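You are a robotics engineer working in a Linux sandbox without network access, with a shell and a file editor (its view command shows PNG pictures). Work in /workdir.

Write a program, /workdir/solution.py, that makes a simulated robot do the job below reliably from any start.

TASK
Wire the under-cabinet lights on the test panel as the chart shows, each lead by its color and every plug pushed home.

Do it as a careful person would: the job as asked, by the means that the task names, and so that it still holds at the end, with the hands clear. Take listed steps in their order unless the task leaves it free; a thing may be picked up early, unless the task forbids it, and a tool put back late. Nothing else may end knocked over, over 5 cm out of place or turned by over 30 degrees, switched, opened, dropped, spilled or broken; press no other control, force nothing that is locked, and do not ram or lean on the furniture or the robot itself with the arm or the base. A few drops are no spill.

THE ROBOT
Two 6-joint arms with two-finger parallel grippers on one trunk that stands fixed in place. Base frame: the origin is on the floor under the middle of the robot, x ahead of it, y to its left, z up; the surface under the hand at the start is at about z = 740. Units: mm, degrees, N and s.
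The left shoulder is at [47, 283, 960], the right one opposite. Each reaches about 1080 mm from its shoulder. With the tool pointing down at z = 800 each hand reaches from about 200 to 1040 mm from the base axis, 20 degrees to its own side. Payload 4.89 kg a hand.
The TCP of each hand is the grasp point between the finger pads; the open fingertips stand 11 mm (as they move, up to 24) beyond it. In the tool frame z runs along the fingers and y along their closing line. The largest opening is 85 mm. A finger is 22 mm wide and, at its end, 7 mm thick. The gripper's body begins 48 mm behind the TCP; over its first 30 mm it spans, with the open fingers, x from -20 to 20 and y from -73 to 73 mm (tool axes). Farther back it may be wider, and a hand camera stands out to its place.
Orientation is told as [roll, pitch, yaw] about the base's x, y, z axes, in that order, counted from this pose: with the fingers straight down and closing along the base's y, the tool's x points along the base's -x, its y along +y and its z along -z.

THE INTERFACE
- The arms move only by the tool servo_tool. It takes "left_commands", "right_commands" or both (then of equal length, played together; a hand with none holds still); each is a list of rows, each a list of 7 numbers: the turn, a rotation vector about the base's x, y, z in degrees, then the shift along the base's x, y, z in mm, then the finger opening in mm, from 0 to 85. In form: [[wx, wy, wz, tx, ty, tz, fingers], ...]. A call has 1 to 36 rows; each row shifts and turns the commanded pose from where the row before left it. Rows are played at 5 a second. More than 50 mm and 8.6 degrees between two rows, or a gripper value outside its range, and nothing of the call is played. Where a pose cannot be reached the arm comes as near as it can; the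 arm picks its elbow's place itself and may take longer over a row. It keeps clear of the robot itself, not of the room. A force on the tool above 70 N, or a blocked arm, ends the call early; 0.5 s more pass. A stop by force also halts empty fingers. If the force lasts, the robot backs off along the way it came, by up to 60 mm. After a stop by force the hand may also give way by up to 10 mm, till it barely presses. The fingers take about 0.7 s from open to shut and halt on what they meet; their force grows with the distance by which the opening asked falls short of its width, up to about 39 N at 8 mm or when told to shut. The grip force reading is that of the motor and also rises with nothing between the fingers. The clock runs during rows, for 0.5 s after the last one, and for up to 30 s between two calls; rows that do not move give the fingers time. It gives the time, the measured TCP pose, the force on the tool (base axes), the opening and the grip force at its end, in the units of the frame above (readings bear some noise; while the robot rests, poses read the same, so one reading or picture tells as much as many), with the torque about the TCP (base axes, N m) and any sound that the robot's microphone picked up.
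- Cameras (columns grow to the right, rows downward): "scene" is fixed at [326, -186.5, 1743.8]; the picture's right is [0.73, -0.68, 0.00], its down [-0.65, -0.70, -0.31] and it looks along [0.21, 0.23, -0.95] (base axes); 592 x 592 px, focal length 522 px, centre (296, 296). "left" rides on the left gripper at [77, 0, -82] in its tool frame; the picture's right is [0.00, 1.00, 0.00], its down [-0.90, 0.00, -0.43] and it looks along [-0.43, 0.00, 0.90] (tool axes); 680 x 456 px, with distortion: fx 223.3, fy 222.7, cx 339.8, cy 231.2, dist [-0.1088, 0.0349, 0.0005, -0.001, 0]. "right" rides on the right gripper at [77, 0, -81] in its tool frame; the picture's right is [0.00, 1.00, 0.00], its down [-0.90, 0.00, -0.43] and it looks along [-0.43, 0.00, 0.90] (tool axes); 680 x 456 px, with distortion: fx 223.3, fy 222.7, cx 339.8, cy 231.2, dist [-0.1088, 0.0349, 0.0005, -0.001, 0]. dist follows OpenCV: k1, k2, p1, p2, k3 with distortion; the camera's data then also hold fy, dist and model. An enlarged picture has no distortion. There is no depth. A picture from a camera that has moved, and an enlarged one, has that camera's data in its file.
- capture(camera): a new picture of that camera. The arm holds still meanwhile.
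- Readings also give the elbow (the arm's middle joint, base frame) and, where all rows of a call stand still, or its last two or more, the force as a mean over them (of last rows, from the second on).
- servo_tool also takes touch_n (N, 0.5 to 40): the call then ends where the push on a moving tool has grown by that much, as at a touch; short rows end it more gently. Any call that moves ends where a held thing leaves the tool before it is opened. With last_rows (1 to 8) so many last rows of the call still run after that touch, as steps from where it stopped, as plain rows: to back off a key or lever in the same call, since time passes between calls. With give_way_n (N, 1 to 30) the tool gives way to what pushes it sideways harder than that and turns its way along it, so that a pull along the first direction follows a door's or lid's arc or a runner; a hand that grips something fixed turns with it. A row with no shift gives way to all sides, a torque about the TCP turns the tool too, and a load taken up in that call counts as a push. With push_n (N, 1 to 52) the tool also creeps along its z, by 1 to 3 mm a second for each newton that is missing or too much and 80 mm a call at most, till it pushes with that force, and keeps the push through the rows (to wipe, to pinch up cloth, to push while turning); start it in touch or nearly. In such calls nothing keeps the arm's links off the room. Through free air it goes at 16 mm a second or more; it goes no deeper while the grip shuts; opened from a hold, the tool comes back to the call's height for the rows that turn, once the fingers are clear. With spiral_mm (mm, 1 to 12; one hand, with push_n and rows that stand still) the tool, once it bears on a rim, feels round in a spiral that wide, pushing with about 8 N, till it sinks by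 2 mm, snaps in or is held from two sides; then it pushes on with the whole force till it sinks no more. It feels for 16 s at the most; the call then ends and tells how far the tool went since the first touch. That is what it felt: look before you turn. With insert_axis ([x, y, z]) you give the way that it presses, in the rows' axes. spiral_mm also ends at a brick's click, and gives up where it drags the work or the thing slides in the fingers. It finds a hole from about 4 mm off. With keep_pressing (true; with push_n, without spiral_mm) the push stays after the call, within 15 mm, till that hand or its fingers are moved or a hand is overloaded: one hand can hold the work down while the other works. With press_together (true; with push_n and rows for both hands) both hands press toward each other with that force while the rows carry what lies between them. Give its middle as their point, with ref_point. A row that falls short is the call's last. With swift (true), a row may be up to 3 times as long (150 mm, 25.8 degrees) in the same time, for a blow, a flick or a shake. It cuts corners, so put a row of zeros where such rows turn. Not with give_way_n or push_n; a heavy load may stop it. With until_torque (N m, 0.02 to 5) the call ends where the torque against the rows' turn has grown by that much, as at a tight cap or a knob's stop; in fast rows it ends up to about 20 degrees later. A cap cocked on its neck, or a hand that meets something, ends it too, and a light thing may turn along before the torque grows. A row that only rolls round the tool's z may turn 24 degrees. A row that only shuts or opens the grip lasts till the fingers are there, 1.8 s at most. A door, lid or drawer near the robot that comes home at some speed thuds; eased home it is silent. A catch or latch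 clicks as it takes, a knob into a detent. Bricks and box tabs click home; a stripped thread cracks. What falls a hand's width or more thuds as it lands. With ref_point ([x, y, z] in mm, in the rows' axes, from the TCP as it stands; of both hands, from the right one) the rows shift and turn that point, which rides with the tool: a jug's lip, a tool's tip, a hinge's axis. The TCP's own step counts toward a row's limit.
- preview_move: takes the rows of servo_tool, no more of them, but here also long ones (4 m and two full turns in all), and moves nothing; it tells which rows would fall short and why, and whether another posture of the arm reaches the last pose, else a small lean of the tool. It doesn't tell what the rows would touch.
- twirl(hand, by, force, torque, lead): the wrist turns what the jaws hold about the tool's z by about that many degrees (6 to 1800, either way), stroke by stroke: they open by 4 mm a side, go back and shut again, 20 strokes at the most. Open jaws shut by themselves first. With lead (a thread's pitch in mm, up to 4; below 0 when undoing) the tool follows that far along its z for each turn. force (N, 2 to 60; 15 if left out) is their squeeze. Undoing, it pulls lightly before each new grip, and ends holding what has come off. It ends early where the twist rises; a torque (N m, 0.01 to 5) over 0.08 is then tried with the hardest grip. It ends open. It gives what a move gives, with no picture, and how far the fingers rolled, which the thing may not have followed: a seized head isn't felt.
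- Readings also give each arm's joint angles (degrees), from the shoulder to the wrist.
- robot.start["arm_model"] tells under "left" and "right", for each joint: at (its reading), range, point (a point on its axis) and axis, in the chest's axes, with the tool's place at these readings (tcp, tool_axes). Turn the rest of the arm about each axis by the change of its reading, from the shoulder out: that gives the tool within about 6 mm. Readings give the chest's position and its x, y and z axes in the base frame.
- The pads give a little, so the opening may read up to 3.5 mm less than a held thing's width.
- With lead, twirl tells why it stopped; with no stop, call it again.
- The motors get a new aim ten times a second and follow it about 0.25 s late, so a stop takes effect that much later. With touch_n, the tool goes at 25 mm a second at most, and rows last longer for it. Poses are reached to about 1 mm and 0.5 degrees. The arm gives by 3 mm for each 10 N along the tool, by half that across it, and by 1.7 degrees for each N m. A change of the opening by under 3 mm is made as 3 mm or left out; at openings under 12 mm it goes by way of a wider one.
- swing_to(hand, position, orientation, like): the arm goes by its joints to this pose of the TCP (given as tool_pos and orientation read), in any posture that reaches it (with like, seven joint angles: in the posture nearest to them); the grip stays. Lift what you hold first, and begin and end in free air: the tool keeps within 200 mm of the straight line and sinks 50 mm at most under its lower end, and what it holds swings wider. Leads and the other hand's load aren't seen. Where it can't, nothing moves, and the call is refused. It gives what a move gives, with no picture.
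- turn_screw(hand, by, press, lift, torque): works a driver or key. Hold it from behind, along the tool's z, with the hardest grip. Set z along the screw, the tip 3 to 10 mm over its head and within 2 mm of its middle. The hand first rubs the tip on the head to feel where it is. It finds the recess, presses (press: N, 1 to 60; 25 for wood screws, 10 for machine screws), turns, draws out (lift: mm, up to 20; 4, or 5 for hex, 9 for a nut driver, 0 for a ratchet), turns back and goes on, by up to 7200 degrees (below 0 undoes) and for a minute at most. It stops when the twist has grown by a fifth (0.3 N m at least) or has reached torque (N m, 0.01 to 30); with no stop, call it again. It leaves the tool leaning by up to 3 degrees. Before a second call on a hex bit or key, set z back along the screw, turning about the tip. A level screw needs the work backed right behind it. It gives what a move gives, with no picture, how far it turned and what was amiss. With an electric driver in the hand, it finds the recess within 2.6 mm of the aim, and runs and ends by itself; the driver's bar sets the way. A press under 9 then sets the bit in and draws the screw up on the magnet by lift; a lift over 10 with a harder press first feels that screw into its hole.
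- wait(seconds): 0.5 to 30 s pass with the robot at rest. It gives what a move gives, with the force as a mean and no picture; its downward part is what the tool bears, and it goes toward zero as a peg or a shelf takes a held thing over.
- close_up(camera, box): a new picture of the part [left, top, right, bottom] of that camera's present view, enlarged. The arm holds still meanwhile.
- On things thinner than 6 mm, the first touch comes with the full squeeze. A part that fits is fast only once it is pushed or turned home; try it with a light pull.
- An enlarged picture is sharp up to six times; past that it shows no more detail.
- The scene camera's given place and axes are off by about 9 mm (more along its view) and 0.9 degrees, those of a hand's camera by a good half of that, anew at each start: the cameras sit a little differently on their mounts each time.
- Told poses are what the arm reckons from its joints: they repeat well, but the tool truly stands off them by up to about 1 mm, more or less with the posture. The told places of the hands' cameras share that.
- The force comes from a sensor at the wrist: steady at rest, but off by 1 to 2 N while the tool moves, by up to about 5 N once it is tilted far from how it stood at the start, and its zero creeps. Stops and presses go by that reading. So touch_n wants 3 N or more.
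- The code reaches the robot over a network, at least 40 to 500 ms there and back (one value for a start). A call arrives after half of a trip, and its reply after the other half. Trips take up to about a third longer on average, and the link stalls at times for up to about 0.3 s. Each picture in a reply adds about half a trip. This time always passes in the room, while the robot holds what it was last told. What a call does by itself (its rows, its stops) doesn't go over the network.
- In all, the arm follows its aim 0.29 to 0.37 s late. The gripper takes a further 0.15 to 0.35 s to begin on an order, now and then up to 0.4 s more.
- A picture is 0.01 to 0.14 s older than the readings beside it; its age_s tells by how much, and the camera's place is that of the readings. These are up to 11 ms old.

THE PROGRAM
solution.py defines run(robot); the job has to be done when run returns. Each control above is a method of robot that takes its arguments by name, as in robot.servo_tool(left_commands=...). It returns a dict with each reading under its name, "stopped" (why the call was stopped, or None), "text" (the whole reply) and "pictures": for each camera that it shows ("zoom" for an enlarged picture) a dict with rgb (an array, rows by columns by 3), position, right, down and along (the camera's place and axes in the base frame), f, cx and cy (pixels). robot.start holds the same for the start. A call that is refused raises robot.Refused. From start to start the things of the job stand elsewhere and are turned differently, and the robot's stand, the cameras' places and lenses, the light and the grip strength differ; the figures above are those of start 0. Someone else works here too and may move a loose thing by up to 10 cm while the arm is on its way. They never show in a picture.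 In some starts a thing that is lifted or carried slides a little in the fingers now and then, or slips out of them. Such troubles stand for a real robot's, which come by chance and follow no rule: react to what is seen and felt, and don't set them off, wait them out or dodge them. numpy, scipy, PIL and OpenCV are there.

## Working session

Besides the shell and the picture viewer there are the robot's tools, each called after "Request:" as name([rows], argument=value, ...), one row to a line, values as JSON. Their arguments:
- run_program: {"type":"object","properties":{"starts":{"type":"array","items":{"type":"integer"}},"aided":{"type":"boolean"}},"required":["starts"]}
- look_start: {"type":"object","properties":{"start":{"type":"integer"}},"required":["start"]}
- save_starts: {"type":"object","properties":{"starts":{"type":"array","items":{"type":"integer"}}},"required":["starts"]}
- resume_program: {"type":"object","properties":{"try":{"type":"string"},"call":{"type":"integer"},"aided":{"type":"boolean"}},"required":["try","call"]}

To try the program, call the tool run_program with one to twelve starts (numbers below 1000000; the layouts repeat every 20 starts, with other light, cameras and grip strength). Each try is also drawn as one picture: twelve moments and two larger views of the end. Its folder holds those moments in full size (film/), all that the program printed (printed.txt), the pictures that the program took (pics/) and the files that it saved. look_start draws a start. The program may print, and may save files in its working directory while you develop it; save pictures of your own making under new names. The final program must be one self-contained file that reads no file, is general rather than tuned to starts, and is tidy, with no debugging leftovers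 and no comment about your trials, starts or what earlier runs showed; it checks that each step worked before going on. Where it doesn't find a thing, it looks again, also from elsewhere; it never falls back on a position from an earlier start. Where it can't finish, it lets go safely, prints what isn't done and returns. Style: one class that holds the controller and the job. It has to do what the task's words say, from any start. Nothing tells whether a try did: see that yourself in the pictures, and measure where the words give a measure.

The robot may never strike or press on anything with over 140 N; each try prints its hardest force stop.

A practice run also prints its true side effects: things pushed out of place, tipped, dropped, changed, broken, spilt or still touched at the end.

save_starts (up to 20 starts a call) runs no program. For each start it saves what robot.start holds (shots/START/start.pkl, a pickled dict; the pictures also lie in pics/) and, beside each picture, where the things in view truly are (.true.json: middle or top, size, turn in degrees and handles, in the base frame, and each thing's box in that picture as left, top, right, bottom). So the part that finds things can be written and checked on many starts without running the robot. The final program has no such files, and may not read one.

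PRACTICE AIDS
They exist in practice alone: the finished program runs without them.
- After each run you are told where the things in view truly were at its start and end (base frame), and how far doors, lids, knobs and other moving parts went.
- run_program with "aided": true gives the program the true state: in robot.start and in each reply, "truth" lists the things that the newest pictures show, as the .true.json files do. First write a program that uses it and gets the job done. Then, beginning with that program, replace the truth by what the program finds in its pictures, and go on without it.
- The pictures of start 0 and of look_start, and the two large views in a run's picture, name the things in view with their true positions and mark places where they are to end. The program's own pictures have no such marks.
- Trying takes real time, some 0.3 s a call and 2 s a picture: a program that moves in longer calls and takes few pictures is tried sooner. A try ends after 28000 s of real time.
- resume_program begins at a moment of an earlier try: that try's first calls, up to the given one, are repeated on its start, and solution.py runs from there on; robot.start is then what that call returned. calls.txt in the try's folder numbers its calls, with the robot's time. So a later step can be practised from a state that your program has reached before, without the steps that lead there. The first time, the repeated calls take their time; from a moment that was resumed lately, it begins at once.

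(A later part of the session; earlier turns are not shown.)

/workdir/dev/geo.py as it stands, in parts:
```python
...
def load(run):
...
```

View /workdir/pics/m.png

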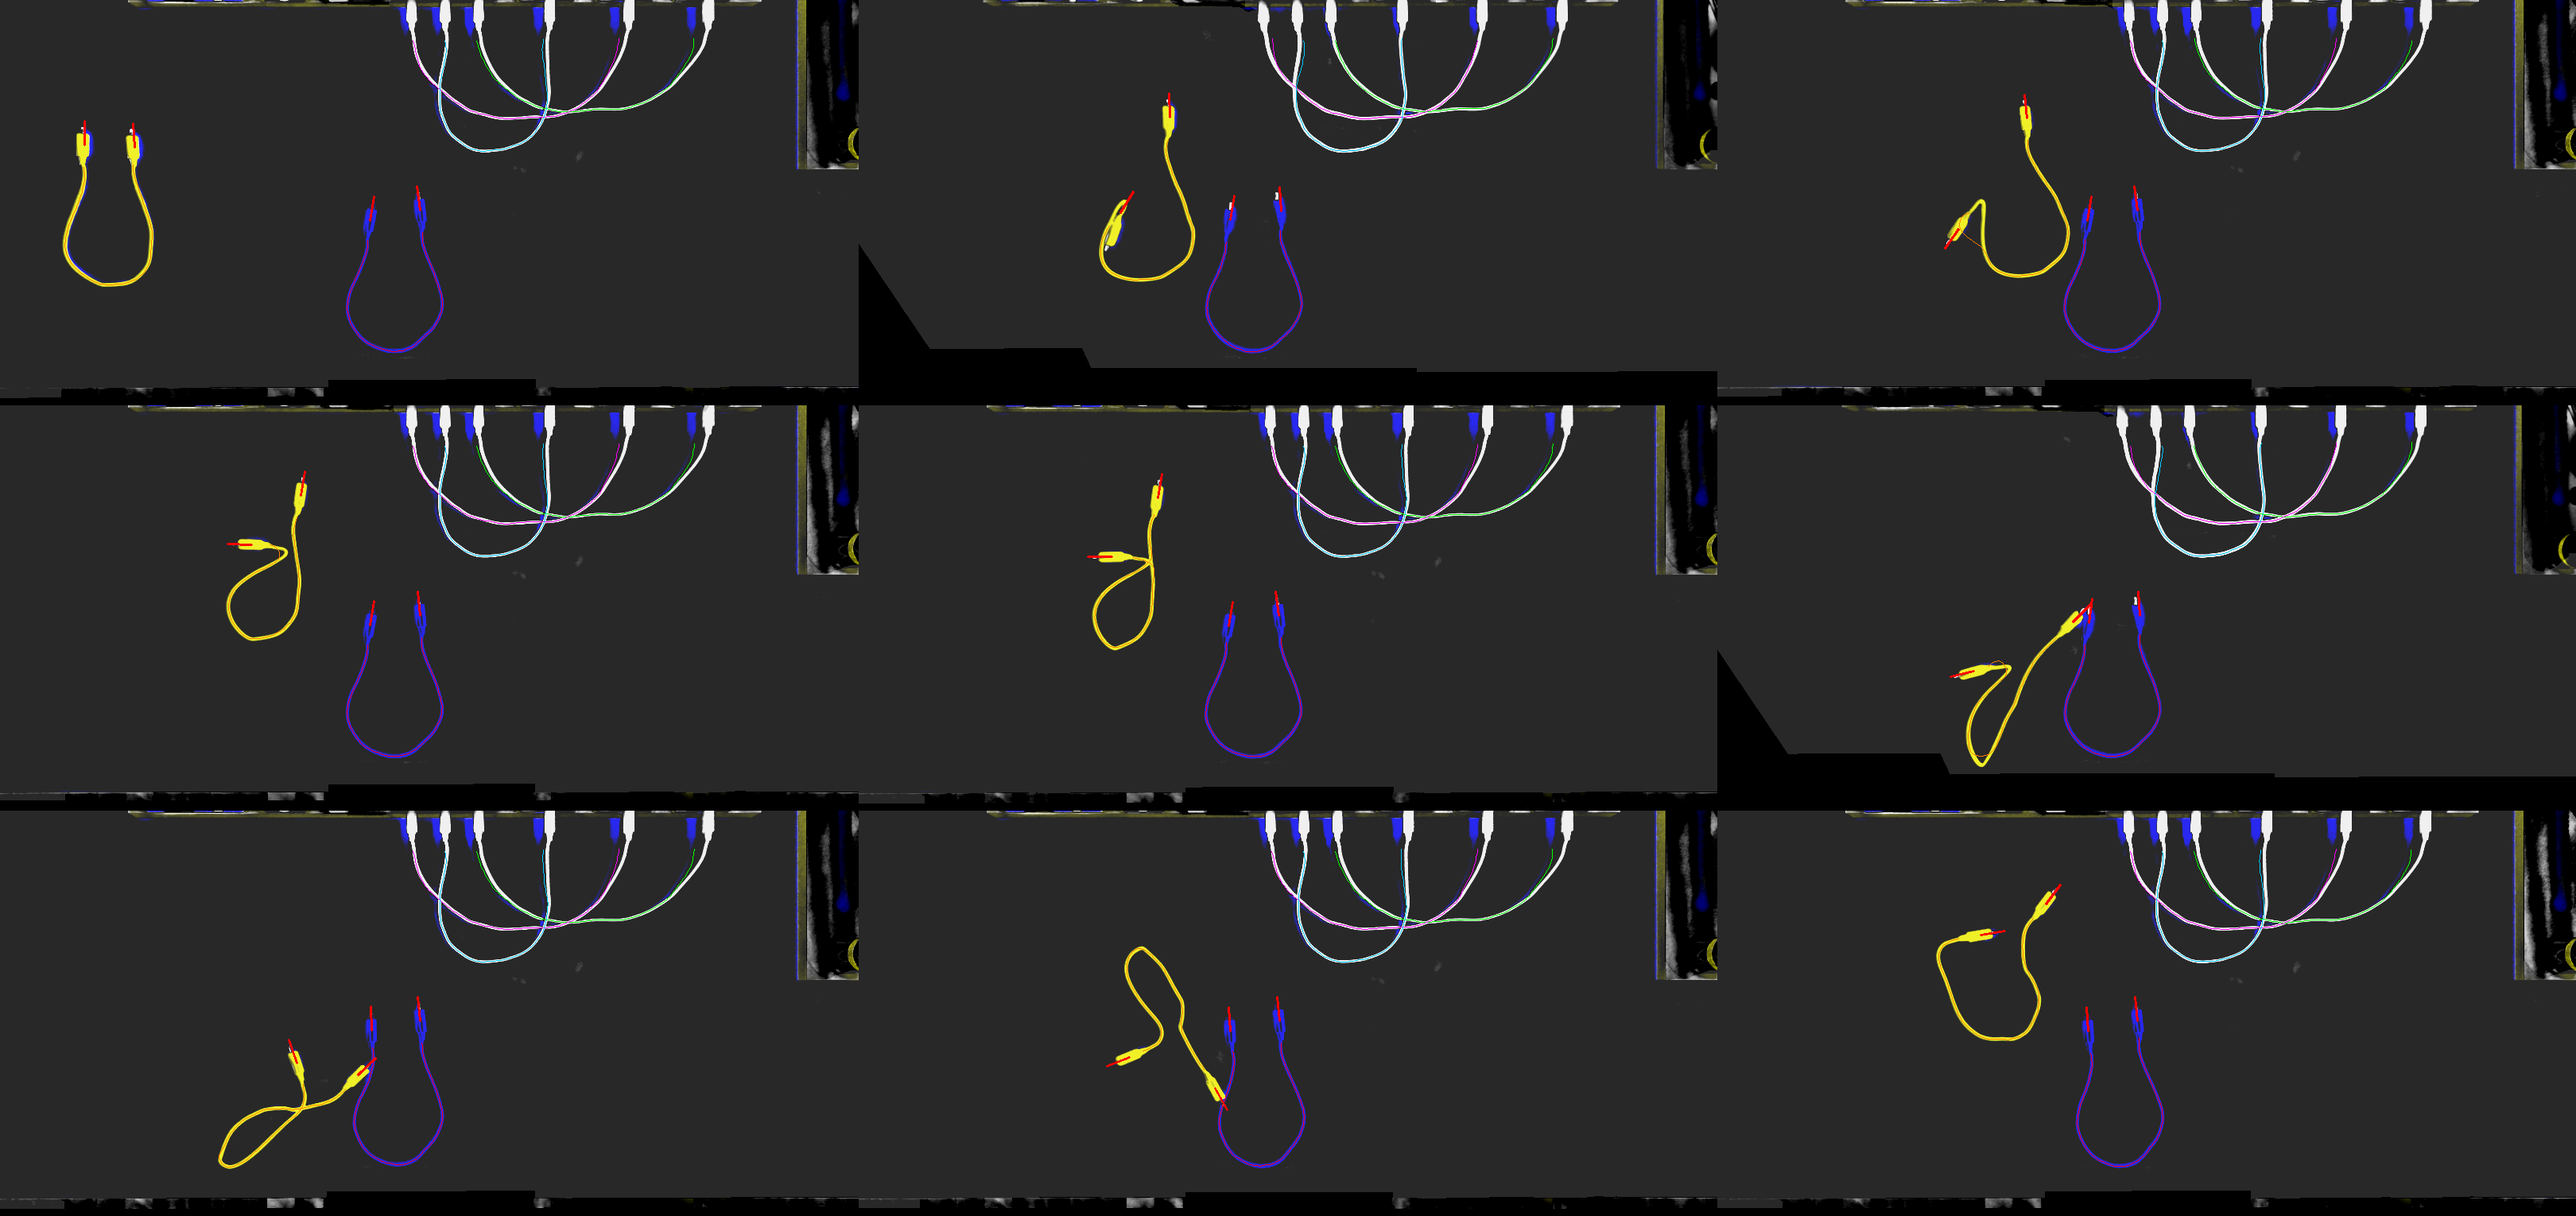

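```bash
cd /workdir/runs && grep -h -B1 "robot's body" 010*/log.txt | grep -v '^--' | grep "robot's body" | cut -c1-70,170-260; grep -h calib 010_start{28,30,31,34}/log.txt | cut -c1-70; echo; grep -B3 -A2 "left the tool\|thud\|ASTRAY" 010*/log.txt | cut -c1-215
```

```text
  553 l n28 [-350.8, 450.2, 50.4, 0.0, 0.0, -90.2] [0.2, 1.4, 1.3] gap meet the robot's body; short by 10.0 mm and 0.0 degrees) 
  705 l n4 [-361.5, 458.0, 71.8, -0.2, 0.3, -106.7] [0.1, 1.6, 0.8] ga meet the robot's body; short by 11.0 mm and 0.0 degrees) 
  725 l n4 [-361.7, 457.9, 71.5, 0.1, 0.0, -100.5] [-0.2, 1.3, 0.6] ga meet the robot's body; short by 11.0 mm and 0.0 degrees) 
  746 l n4 [-341.1, 408.2, 46.6, -0.1, 0.1, -50.1] [0.0, 1.7, 0.3] gapmeet the robot's body; short by 12.0 mm and 0.0 degrees) 
  116 r n28 [-426.0, -260.1, 35.6, 0.1, -0.1, -90.2] [0.4, -0.2, -0.2]ould meet the robot's body; short by 9.0 mm and 0.0 degrees) 
  166 l n28 [-340.7, 379.9, 41.9, -0.2, 0.2, -90.2] [0.1, 0.3, 0.0] gad meet the robot's body; short by 14.0 mm and 0.0 degrees) 
  282 r n4 [-432.4, -264.4, 60.5, 0.1, 0.0, -84.9] [-0.1, -0.5, -0.3] uld meet the robot's body; short by 25.0 mm and 0.0 degrees) 
  301 r n4 [-433.5, -258.4, 50.2, 0.2, -0.2, -89.4] [0.1, -0.7, 0.1] gld meet the robot's body; short by 14.0 mm and 0.0 degrees) 
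  665 l n4 [-348.2, 378.6, 65.8, -0.3, -0.2, -87.4] [-0.7, 0.4, 1.0] gd meet the robot's body; short by 6.0 mm and 0.0 degrees) 
  685 l n4 [-347.5, 381.1, 66.6, 0.3, 0.1, -90.9] [-0.4, -0.3, 1.2] ga meet the robot's body; short by 6.0 mm and 0.0 degrees) 
  1202 l n4 [-389.8, 222.6, 43.5, 0.0, 0.0, -36.5] [-1.6, -1.1, 1.7] g meet the robot's body; short by 8.0 mm and 0.0 degrees) 
  120 r n28 [-398.0, -320.2, 55.5, 0.0, 0.0, -89.7] [0.2, 0.1, 0.4] gald meet the robot's body; short by 14.0 mm and 0.0 degrees) 
36 calib left True [ 6.685e+02  3.950e+01  7.398e+02 -1.000e-01] [ 0.4
65 calib right True [6.687e+02 3.990e+01 7.395e+02 1.000e-01] [ 1.2  0
42 calib left True [668.9  39.3 739.3  -0. ] [-2.8  2.9 -1.3  0.3 -0. 
78 calib right True [6.696e+02 4.040e+01 7.389e+02 1.000e-01] [-0.5 -3
45 calib left True [669.4  40.2 740.5   0. ] [ 1.6  2.2 -2.9  0.4  0.6
84 calib right True [ 6.697e+02  3.910e+01  7.389e+02 -1.000e-01] [ 1.
43 calib left True [6.698e+02 4.030e+01 7.394e+02 1.000e-01] [-2.7 -2.
80 calib right True [670.4  39.8 738.7  -0. ] [ 2.9 -0.8 -0.9  0.2 -0.

010_start28/log.txt-88 cord [ 0.5 -0.1]
010_start28/log.txt-  96 l n36 [-91.1, 390.3, 285.9, 0.2, -0.1, -90.0] [0.1, 0.4, -0.1] gap 1.1 e0.5  
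010_start28/log.txt-  97 l n3 [-91.1, 389.9, 285.9, 0.2, 0.0, -89.9] [0.0, 0.2, -0.4] gap 0.8 e0.4  
010_start28/log.txt:  102 l n28 [-298.3, 390.0, 81.9, 0.2, -0.1, -90.0] [-0.5, 0.1, 0.2] gap 0.0 e55.9  stopped in row 24 (left hand): the held thing left the tool; the commanded pose is now the measured one 
010_start28/log.txt-  104 l n3 [-298.2, 390.0, 81.8, 0.2, 0.0, -90.0] [-0.6, 0.4, 0.4] gap 16.0 e0.1  
010_start28/log.txt-  105 l n1 [-298.5, 389.9, 100.4, 0.3, 0.0, -90.0] [-0.4, 0.7, -0.4] gap 16.0 e0.5  
--
010_start28/log.txt-  435 l n3 [-273.0, 149.8, 25.4, 0.1, -0.2, -130.0] [0.7, 0.2, 1.2] gap 2.5 e0.4  
010_start28/log.txt-435 cord [-0.8  0.6]
010_start28/log.txt-  440 l n24 [-211.1, 20.0, 285.7, 0.0, -0.2, -89.9] [0.5, 0.9, 0.1] gap 0.8 e0.2  
010_start28/log.txt:  443 l n28 [-309.7, 19.5, 215.9, 0.1, -0.2, -89.9] [0.2, 0.3, 0.5] gap 0.0 e222.0  stopped in row 11 (left hand): the held thing left the tool; the commanded pose is now the measured one 
010_start28/log.txt-  445 l n3 [-309.7, 19.4, 216.1, 0.0, -0.2, -89.9] [0.4, -0.1, 0.6] gap 16.0 e0.2  
010_start28/log.txt-  446 l n1 [-309.7, 19.4, 216.1, 0.0, -0.2, -89.9] [0.6, 0.3, 0.5] gap 16.0 e0.0  
--
010_start31/log.txt-  624 r n14 [-239.6, -559.3, 381.3, 0.1, 0.2, 0.2] [-0.2, 0.0, 0.1] gap 21.5 e1.1  
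010_start31/log.txt-  628 l n14 [-347.2, 445.8, 109.7, -0.3, 0.1, -89.2] [0.1, -0.1, -0.4] gap 15.9 e2.0  
010_start31/log.txt-  631 l n4 [-347.1, 445.8, 35.8, -0.3, 0.1, -89.2] [0.0, 0.0, 0.2] gap 15.9 e1.9  
010_start31/log.txt:  634 l n13 [-347.1, 445.7, 33.7, -0.3, 0.1, -89.2] [0.3, 0.2, 0.8] gap 15.9 e21.8 {'touch_n': 3} ASTRAY
010_start31/log.txt-  636 l n2 [-345.2, 447.2, 34.8, 0.0, -0.4, -89.2] [-0.4, 0.2, 0.4] gap 15.9 e0.5  
010_start31/log.txt-  638 l n3 [-345.5, 446.8, 100.3, 0.0, -0.3, -89.2] [0.0, 0.0, 0.1] gap 15.9 e0.6  
--
010_start31/log.txt-642 RELAY yellow [-346.  446.] 0 left -85 to [-270, 70] -90
010_start31/log.txt-  656 l n16 [-347.0, 446.5, 110.0, 0.1, -0.1, -85.0] [-0.3, 0.4, 0.0] gap 15.9 e0.5  
010_start31/log.txt-  658 l n4 [-346.3, 447.0, 36.0, 0.1, 0.0, -85.0] [-0.8, -0.1, -0.2] gap 15.9 e0.6  
010_start31/log.txt:  662 l n13 [-346.2, 446.9, 33.9, 0.1, 0.0, -85.0] [0.0, 0.3, 0.4] gap 15.9 e21.9 {'touch_n': 3} ASTRAY
010_start31/log.txt-  664 l n2 [-345.6, 446.5, 35.9, 0.1, 0.0, -85.0] [0.0, 0.3, 0.5] gap 15.9 e0.8  
010_start31/log.txt-  665 l n3 [-346.1, 446.3, 100.6, 0.1, 0.0, -85.0] [0.3, -0.1, -0.2] gap 15.9 e0.8  
--
010_start34/log.txt-  1653 l n3 [-270.0, 160.5, 27.1, -0.2, 0.1, -90.3] [-1.3, -0.8, 1.2] gap 16.5 e0.5  
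010_start34/log.txt-  1654 l n3 [-270.0, 161.6, 100.1, -0.1, 0.0, -90.3] [-1.6, -1.1, -0.2] gap 16.5 e1.1  
010_start34/log.txt-  1658 l n15 [-150.1, -18.7, 489.0, 0.1, -0.1, 0.1] [-1.7, -0.5, -0.4] gap 16.5 e1.6  
010_start34/log.txt:  1670 l n13 [-240.6, 481.0, 380.1, -0.2, -0.2, 0.0] [-2.0, -1.3, 0.1] gap 16.5 e1.8  heard: thud 
010_start34/log.txt-  1674 r n11 [-122.9, -170.2, 452.5, 0.0, 0.1, 0.1] [0.4, -0.5, -0.4] gap 22.1 e3.8  
010_start34/log.txt-  1684 r n11 [-244.1, -560.6, 384.0, 0.3, 0.0, 0.2] [-0.9, -0.5, -0.3] gap 22.1 e4.8  
--
010_start34/log.txt-  1716 l n16 [-150.1, -20.0, 489.3, -0.2, 0.0, -0.2] [-1.5, -0.8, 0.1] gap 16.5 e0.7  
010_start34/log.txt-  1728 l n13 [-240.1, 480.5, 379.8, -0.4, -0.1, -0.2] [-2.2, -1.6, 0.7] gap 16.5 e1.3  
010_start34/log.txt-  1731 r n11 [-123.7, -170.4, 452.9, 0.0, 0.1, 0.1] [0.0, -0.3, -0.6] gap 22.1 e4.7  
010_start34/log.txt:  1742 r n11 [-244.5, -560.0, 384.7, 0.3, 0.0, 0.2] [0.1, -0.5, -0.4] gap 22.1 e5.5  ASTRAY
010_start34/log.txt-  1745 l n10 [-121.1, 129.8, 449.0, 0.0, 0.0, -0.2] [-1.9, -1.0, 0.3] gap 16.5 e1.5  
010_start34/log.txt-1745 SURVEY 60 sb2 w 3>PANTRY c4 [] | w 1>RANGE c3 [] | w 2>SINK c2 [] | y  c25 [[-213, 309, -127], [-282, 352, -177]] | b  c2 [[-256, -8, 7], [-269, 53, 9]]
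```

```bash
cd /workdir/runs && grep -v '^  ' 010_start28/log.txt | sed -e 's/w 3>PANTRY c[0-9]* \[\] | //; s/w 1>RANGE c[0-9]* \[\] | //; s/w 2>SINK c[0-9]* \[\] | //; s/| b .*//' | cut -c1-120 | awk '$1>400 && $1<900'; awk '$1>=540 && $1<=610' 010_start28/log.txt | grep -v SURVEY | cut -c1-250 | sed -e "s/{'push_n.*touch:/SPIRAL/"
```

```text
414 SURVEY 10 sb0 y  c2 [[-126, 418, 1], [-121, 362, 5]] 
414 RELAY black [-272.  149.] 0 left -130 to [-426, 20] -90
435 cord [-0.8  0.6]
449 SURVEY 11 sb1 y  c2 [[-126, 417, 1], [-121, 361, 5]] 
449 RELAY yellow [-300.  376.] 0 left -80 to [-270, 160] -90
466 cord [-0.5 -0.1]
486 SURVEY 12 sb0 y  c2 [[-101, 137, 11], [-150, 155, -83]] 
486 RELAY yellow [-276.  169.] 0 left -84 to [-270, 160] -90
502 cord [-0.5 -0. ]
520 SURVEY 13 sb0 y  c2 [[-119, 197, -29], [-101, 130, 3]] 
520 PLUG yellow [-119.  197.  -29.] -29 left SENSOR
529 plug [-118.6  196.9  -29. ] [-118.3  194.6  -23. ] 0.92
564 inspect [-18 155   0] [-27. 146.  -6.] 0.0
567 SURVEY 14 sb1 y  c2 [[-119, 196, -31], [-88, 125, 1]] 
567 PLUG yellow [-119.  196.  -31.] -31 left SENSOR
576 plug [-118.6  195.9  -31. ] [-118.3  194.6  -23. ] 0.92
610 inspect [-18 155   0] [-27. 146.  -6.] 0.0
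614 SURVEY 15 sb2 y  c2 [[-118, 197, -31], [-81, 125, 3]] 
614 PLUG yellow [-118.  197.  -31.] -31 right SENSOR
628 plug [-117.6  196.9  -31. ] [-117.1  195.1  -24. ] 0.93
666 inspect [-18 155   0] [-27. 146.  -6.] 0.0
669 SURVEY 16 sb3 y  c2 [[-117, 197, -31], [-77, 125, 7]] 
669 RELAY yellow [-236.  107.] 12 left -24 to [-318, 160] -90
688 cord [0. 0.]
708 SURVEY 17 sb0 y  c2 [[-128, 182, -29], [-186, 86, -21]] 
708 PLUG yellow [-128.  182.  -29.] -29 left SENSOR
716 plug [-127.6  181.9  -29. ] [-126.6  180.2  -24. ] 0.93
752 inspect [-18 155   0] [-27. 146.  -6.] 0.0
756 SURVEY 18 sb1 y  c2 [[-181, 75, -57], [-127, 182, -35]] 
756 PLUG yellow [-127.  182.  -35.] -35 left SENSOR
764 plug [-126.6  181.9  -35. ] [-126.6  180.2  -29. ] 0.93
798 inspect [-18 155   0] [-27. 146.  -6.] 0.0
802 SURVEY 19 sb2 y  c2 [[-125, 183, -41], [-180, 72, -59]] 
802 PLUG yellow [-125.  183.  -41.] -41 right SENSOR
816 plug [-124.6  182.9  -41. ] [-124.1  181.2  -36.5] 0.94
851 inspect [-18 155   0] [-27. 146.  -6.] 0.0
855 SURVEY 20 sb3 y  c2 [[-125, 183, -43], [-180, 71, -59]] 
855 RELAY yellow [-292.  188.] 12 left -69 to [-318, 160] -90
873 cord [0.5 0.2]
892 SURVEY 21 sb0 y  c2 [[-136, 183, -35], [-182, 89, -15]] 
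892 PLUG yellow [-136.  183.  -35.] -35 left SENSOR
  540 l n3 [-27.8, 156.0, 49.4, -0.2, 0.0, 0.3] [-0.6, 0.7, 0.4] gap 12.3 e0.9  
  543 l n14 [-21.6, 155.0, 51.6, -0.3, 0.2, 0.2] [-3.7, 0.3, 6.0] gap 12.3 e12.3 {'touch_n': 20} stopped in row 11 (left hand): the force on the tool changed by as much as was asked; the commanded pose now lies on the row's line, as far along as t 
  544 l n3 [-28.2, 155.5, 46.9, 0.0, -0.2, 0.3] [0.0, 0.3, 0.7] gap 12.3 e2.6  
  552 l n3 [-16.2, 154.6, 54.3, 0.7, 9.3, 0.2] [-1.5, -0.1, 1.6] gap 12.3 e13.8 SPIRAL [6.3, -0.
  554 l n8 [-44.6, 154.2, 84.8, 0.3, 0.1, 0.1] [-0.2, 0.4, 0.4] gap 12.3 e0.7  
  556 l n7 [-119.8, 195.3, 54.3, 0.1, 0.2, -22.9] [0.4, 0.1, 0.9] gap 12.3 e0.8  
  559 l n9 [-119.8, 195.1, 25.8, 0.1, 0.2, -22.9] [0.4, 0.6, 1.0] gap 12.3 e0.6 {'touch_n': 4} 
  560 l n3 [-119.7, 195.1, 25.8, 0.1, 0.2, -22.9] [-0.1, 0.3, 1.2] gap 22.4 e0.7  
  562 l n3 [-119.5, 194.4, 100.1, 0.1, 0.2, -22.9] [0.0, 0.2, 0.5] gap 22.4 e0.7  
  564 l n8 [15.6, 155.1, 124.3, -0.1, 0.0, -0.0] [-0.2, 0.2, 0.9] gap 22.4 e1.0  
564 inspect [-18 155   0] [-27. 146.  -6.] 0.0
  567 l n12 [-150.5, -19.9, 490.1, -0.1, -0.1, -0.0] [0.0, 0.9, 1.1] gap 22.4 e0.5  
567 PLUG yellow [-119.  196.  -31.] -31 left SENSOR
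  576 l n11 [-118.4, 195.7, 109.2, -0.1, 0.3, -31.0] [0.1, 0.6, 1.2] gap 22.4 e0.9  
576 plug [-118.6  195.9  -31. ] [-118.3  194.6  -23. ] 0.92
  578 l n4 [-120.4, 195.0, 35.2, -0.1, 0.0, -23.2] [-0.1, 0.3, 1.0] gap 22.4 e0.9  
  580 l n13 [-120.0, 195.0, 24.1, -0.1, 0.0, -23.2] [-0.2, 0.2, 1.3] gap 22.4 e12.1 {'touch_n': 3} stopped in row 8 (left hand): the force on the tool changed by as much as was asked; the commanded pose now lies on the row's line, as far along as th 
  581 l n2 [-119.9, 195.3, 25.2, -0.1, 0.0, -22.7] [0.2, 0.5, 1.1] gap 22.4 e0.4  
  583 l n3 [-120.5, 195.9, 25.1, -0.1, 0.0, -22.7] [0.1, 0.1, 1.0] gap 12.3 e0.7  
  586 l n11 [-37.1, 155.2, 48.5, 0.0, 0.0, 0.3] [0.1, 0.5, 0.9] gap 12.3 e0.6  
  588 l n3 [-27.9, 155.5, 48.9, 0.0, 0.0, 0.3] [0.1, 0.3, 0.8] gap 12.3 e0.5  
  590 l n14 [-22.6, 155.0, 51.1, -0.1, 0.3, 0.2] [-4.0, 0.1, 6.1] gap 12.3 e13.2 {'touch_n': 20} stopped in row 11 (left hand): the force on the tool changed by as much as was asked; the commanded pose now lies on the row's line, as far along as t 
  592 l n3 [-28.4, 156.1, 47.2, 0.2, -0.3, 0.2] [0.1, 0.4, 0.7] gap 12.3 e2.2  
  598 l n3 [-18.7, 154.6, 53.2, 0.8, 6.0, 0.2] [-3.1, 0.7, 3.3] gap 12.3 e11.1 SPIRAL [4.9, -0.7
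  600 l n8 [-44.7, 154.8, 84.8, -0.2, 0.2, 0.1] [0.7, 0.2, 0.3] gap 12.3 e0.4  
  603 l n7 [-119.6, 195.7, 54.3, -0.2, -0.1, -22.9] [0.3, 0.6, 0.4] gap 12.3 e1.0  
  605 l n9 [-119.9, 195.5, 25.7, -0.2, -0.1, -22.9] [-0.2, -0.4, 0.9] gap 12.3 e0.4 {'touch_n': 4} 
  607 l n3 [-119.9, 195.5, 25.7, -0.2, -0.1, -22.9] [0.1, 0.4, 1.0] gap 22.4 e0.4  
  608 l n3 [-119.5, 195.7, 99.6, -0.2, -0.1, -22.9] [0.0, 0.6, 0.5] gap 22.4 e0.6  
  610 l n8 [15.6, 155.3, 125.3, -0.4, 0.1, 0.1] [0.1, -0.1, 0.9] gap 22.4 e0.8  
610 inspect [-18 155   0] [-27. 146.  -6.] 0.0
```

```bash
cd /workdir/runs && ls 010_start28/pics | wc -l; ls 010_start28/pics | sed -n 100,106p; grep -n 'close_up' 010_start28/calls.txt | awk '$0 ~ / 5[23][0-9]\.|58[0-9]\./' | head -20 | cut -c1-200; sed -n 1,3p 010_start28/calls.txt | cut -c1-200
```

```text
734
140_zoom.png
141_zoom.json
141_zoom.png
145_zoom.json
145_zoom.png
157_zoom.json
157_zoom.png
298:298 520.1 s close_up
299:299 520.3 s close_up
300:300 520.4 s close_up
301:301 520.6 s close_up
302:302 520.8 s close_up
303:303 520.9 s close_up
305:305 528.7 s close_up
311:311 538.8 s close_up
337:337 586.1 s close_up
1 2.6 s servo_tool
2 5.4 s servo_tool
3 8.8 s servo_tool
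```

```bash
cd /workdir/runs && python - <<'EOF'
import re,glob,os
from PIL import Image
def hand_pics(d):
    calls=[l.split() for l in open(d+'/calls.txt') if l[0].isdigit()]
    log=[l for l in open(d+'/log.txt')]
    out=[]
    for l in log:
        m=re.match(r'  (\d+) ([lr]) n\d+ \[(-3[5-9]\.\d), (-?[\d.]+), (4[7-9]|5[01])',l)
        if m:
            t=int(m[1]); c=[int(c[0]) for c in calls if c[3]=='close_up' and t-0.6<=float(c[1])<t+2]
            if c: out.append((t,m[4],f'{d}/pics/{c[0]:03d}_zoom.png'))
    return out
h=hand_pics('010_start28'); print(h)
h2=hand_pics('010_start30')
ims=[Image.open(f) for _,_,f in [h[6],h[8],h[10],h[-3],h2[6],h2[7],h2[0],h2[8]]]; print([i.size for i in ims])
W=Image.new('RGB',(sum(i.width for i in ims[:4]),2*max(i.height for i in ims)))
for k,i in enumerate(ims): W.paste(i,((k%4)*ims[0].width,(k//4)*ims[0].height))
W.save('../pics/m.png')
EOF
```

```text
[(130, '-355.3', '010_start28/pics/076_zoom.png'), (166, '-80.9', '010_start28/pics/100_zoom.png'), (239, '-0.3', '010_start28/pics/142_zoom.png'), (280, '-260.3', '010_start28/pics/167_zoom.png'), (354, '-39.7', '010_start28/pics/209_zoom.png'), (394, '-164.2', '010_start28/pics/234_zoom.png'), (539, '155.3', '010_start28/pics/311_zoom.png'), (586, '155.2', '010_start28/pics/337_zoom.png'), (638, '155.0', '010_start28/pics/364_zoom.png'), (726, '154.6', '010_start28/pics/408_zoom.png'), (774, '155.2', '010_start28/pics/434_zoom.png'), (826, '155.5', '010_start28/pics/461_zoom.png'), (910, '155.5', '010_start28/pics/505_zoom.png'), (959, '155.1', '010_start28/pics/531_zoom.png'), (1011, '154.3', '010_start28/pics/558_zoom.png'), (1378, '40.2', '010_start28/pics/766_zoom.png'), (1415, '155.3', '010_start28/pics/790_zoom.png'), (1488, '235.4', '010_start28/pics/831_zoom.png'),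 (1526, '79.7', '010_start28/pics/855_zoom.png')]Traceback (most recent call last):
  File "<stdin>", line 15, in <module>
    fp = builtins.open(filename, "rb")
FileNotFoundError: [Errno 2] No such file or directory: '010_start28/pics/311_zoom.png'
```

View /workdir/pics/m.png

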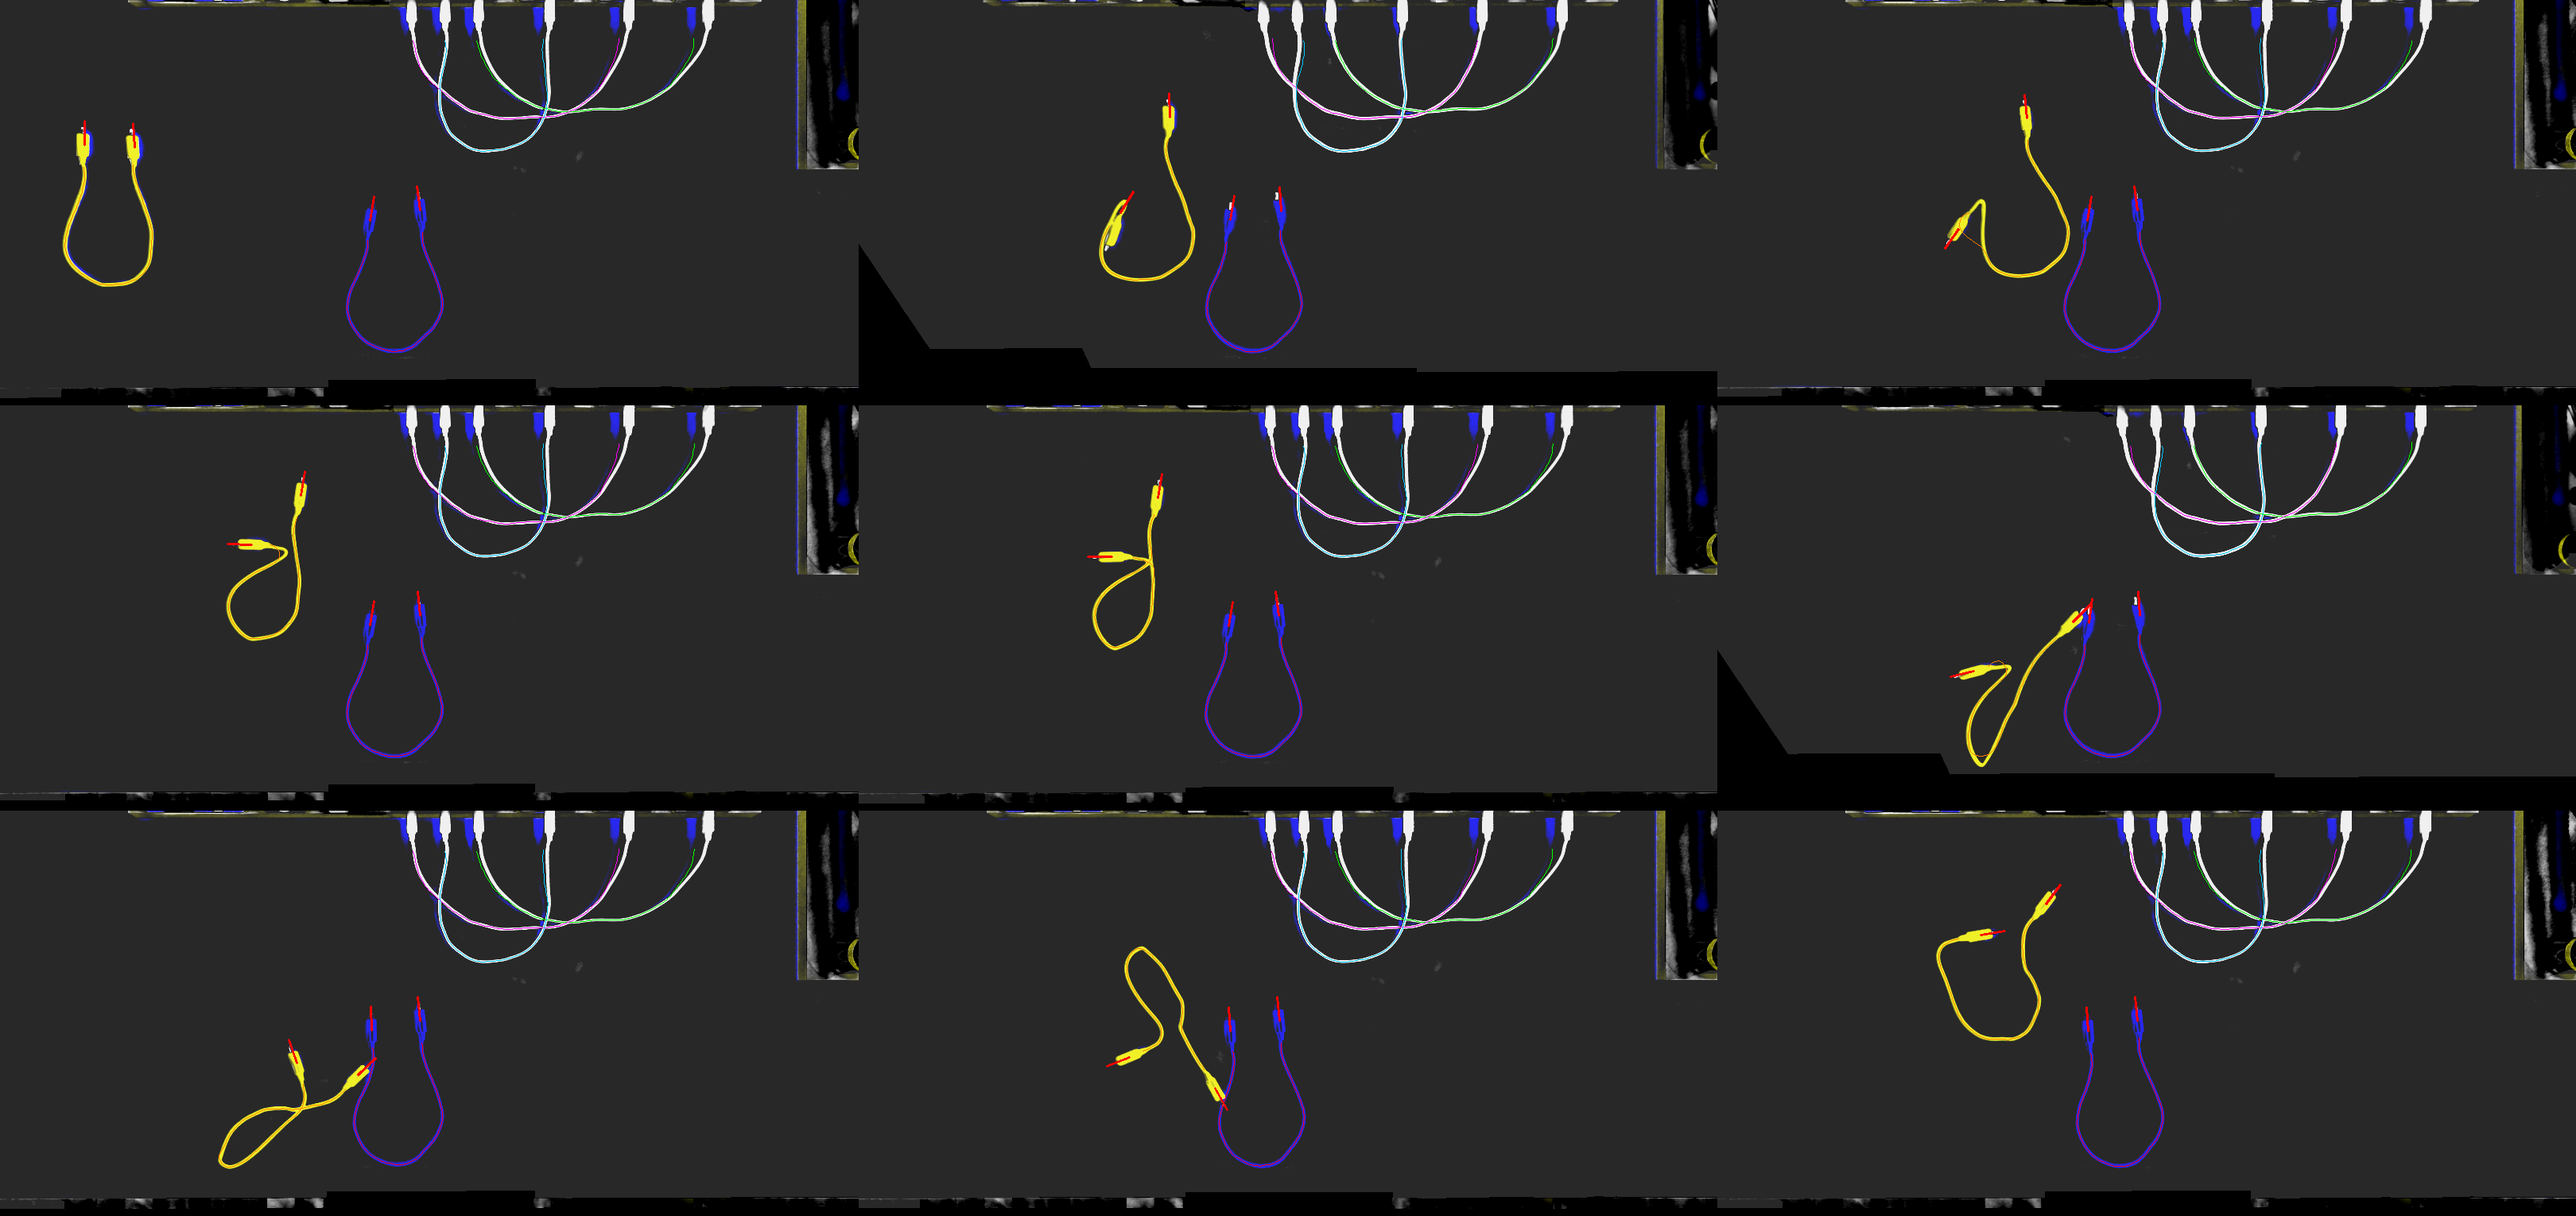

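```bash
cd /workdir/runs && cat > ../dev/hp.py <<'EOF'
import re,glob,os,json,sys
from PIL import Image
def hand_pics(d):
    calls=[l.split() for l in open(d+'/calls.txt') if l[0].isdigit()]
    pcs=[c for c in calls if c[3] in('close_up','capture')]
    files=sorted((f for f in glob.glob(d+'/pics/*.png') if not os.path.basename(f).startswith('000')),key=lambda f:int(os.path.basename(f).split('_')[0]))
    out=[]
    for f in files:
        j=json.load(open(f[:-4]+'.json'))
        if 'zoom' in f and 860<j['position'][2]<880: out.append(f)
    return out
if __name__=='__main__':
    for d in sys.argv[1:]: print(hand_pics(d))
EOF
python ../dev/hp.py 010_start28 010_start30; cat 010_start28/pics/141_zoom.json | head -c 600
```

```text
['010_start28/pics/094_zoom.png', '010_start28/pics/123_zoom.png', '010_start28/pics/171_zoom.png', '010_start28/pics/199_zoom.png', '010_start28/pics/245_zoom.png', '010_start28/pics/272_zoom.png', '010_start28/pics/354_zoom.png', '010_start28/pics/382_zoom.png', '010_start28/pics/410_zoom.png', '010_start28/pics/457_zoom.png', '010_start28/pics/484_zoom.png', '010_start28/pics/512_zoom.png', '010_start28/pics/558_zoom.png', '010_start28/pics/585_zoom.png', '010_start28/pics/613_zoom.png', '010_start28/pics/827_zoom.png', '010_start28/pics/851_zoom.png', '010_start28/pics/893_zoom.png', '010_start28/pics/918_zoom.png']
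['010_start30/pics/117_zoom.png', '010_start30/pics/145_zoom.png', '010_start30/pics/171_zoom.png', '010_start30/pics/199_zoom.png', '010_start30/pics/244_zoom.png', '010_start30/pics/290_zoom.png', '010_start30/pics/353_zoom.png', '010_start30/pics/378_zoom.png', '010_start30/pics/473_zoom.png', '010_start30/pics/499_zoom.png']
{"position": [440.8, 19.5, 1310.4], "right": [0.001, 1.0, 0.0055], "down": [0.9023, -0.0032, 0.4312], "along": [0.4312, 0.0045, -0.9023], "f": 826.3, "cx": -206.0, "cy": 477.8, "age_s": 0.042}
```

```bash
cd /workdir/runs && python - <<'EOF'
from PIL import Image
fs=['010_start28/pics/%s_zoom.png'%k for k in ('354','457','827','851')]+['010_start30/pics/%s_zoom.png'%k for k in ('353','378','117','473')]
ims=[Image.open(f) for f in fs]; print([i.size for i in ims])
ims=[i.resize((int(i.width*500/i.height),500)) for i in ims]
w=max(i.width for i in ims)
W=Image.new('RGB',(4*w,1000))
for k,i in enumerate(ims): W.paste(i,((k%4)*w,(k//4)*500))
W.save('../pics/m.png')
EOF
```

```text
[(680, 455), (680, 455), (680, 455), (680, 455), (680, 455), (680, 455), (680, 455), (680, 455)]
```

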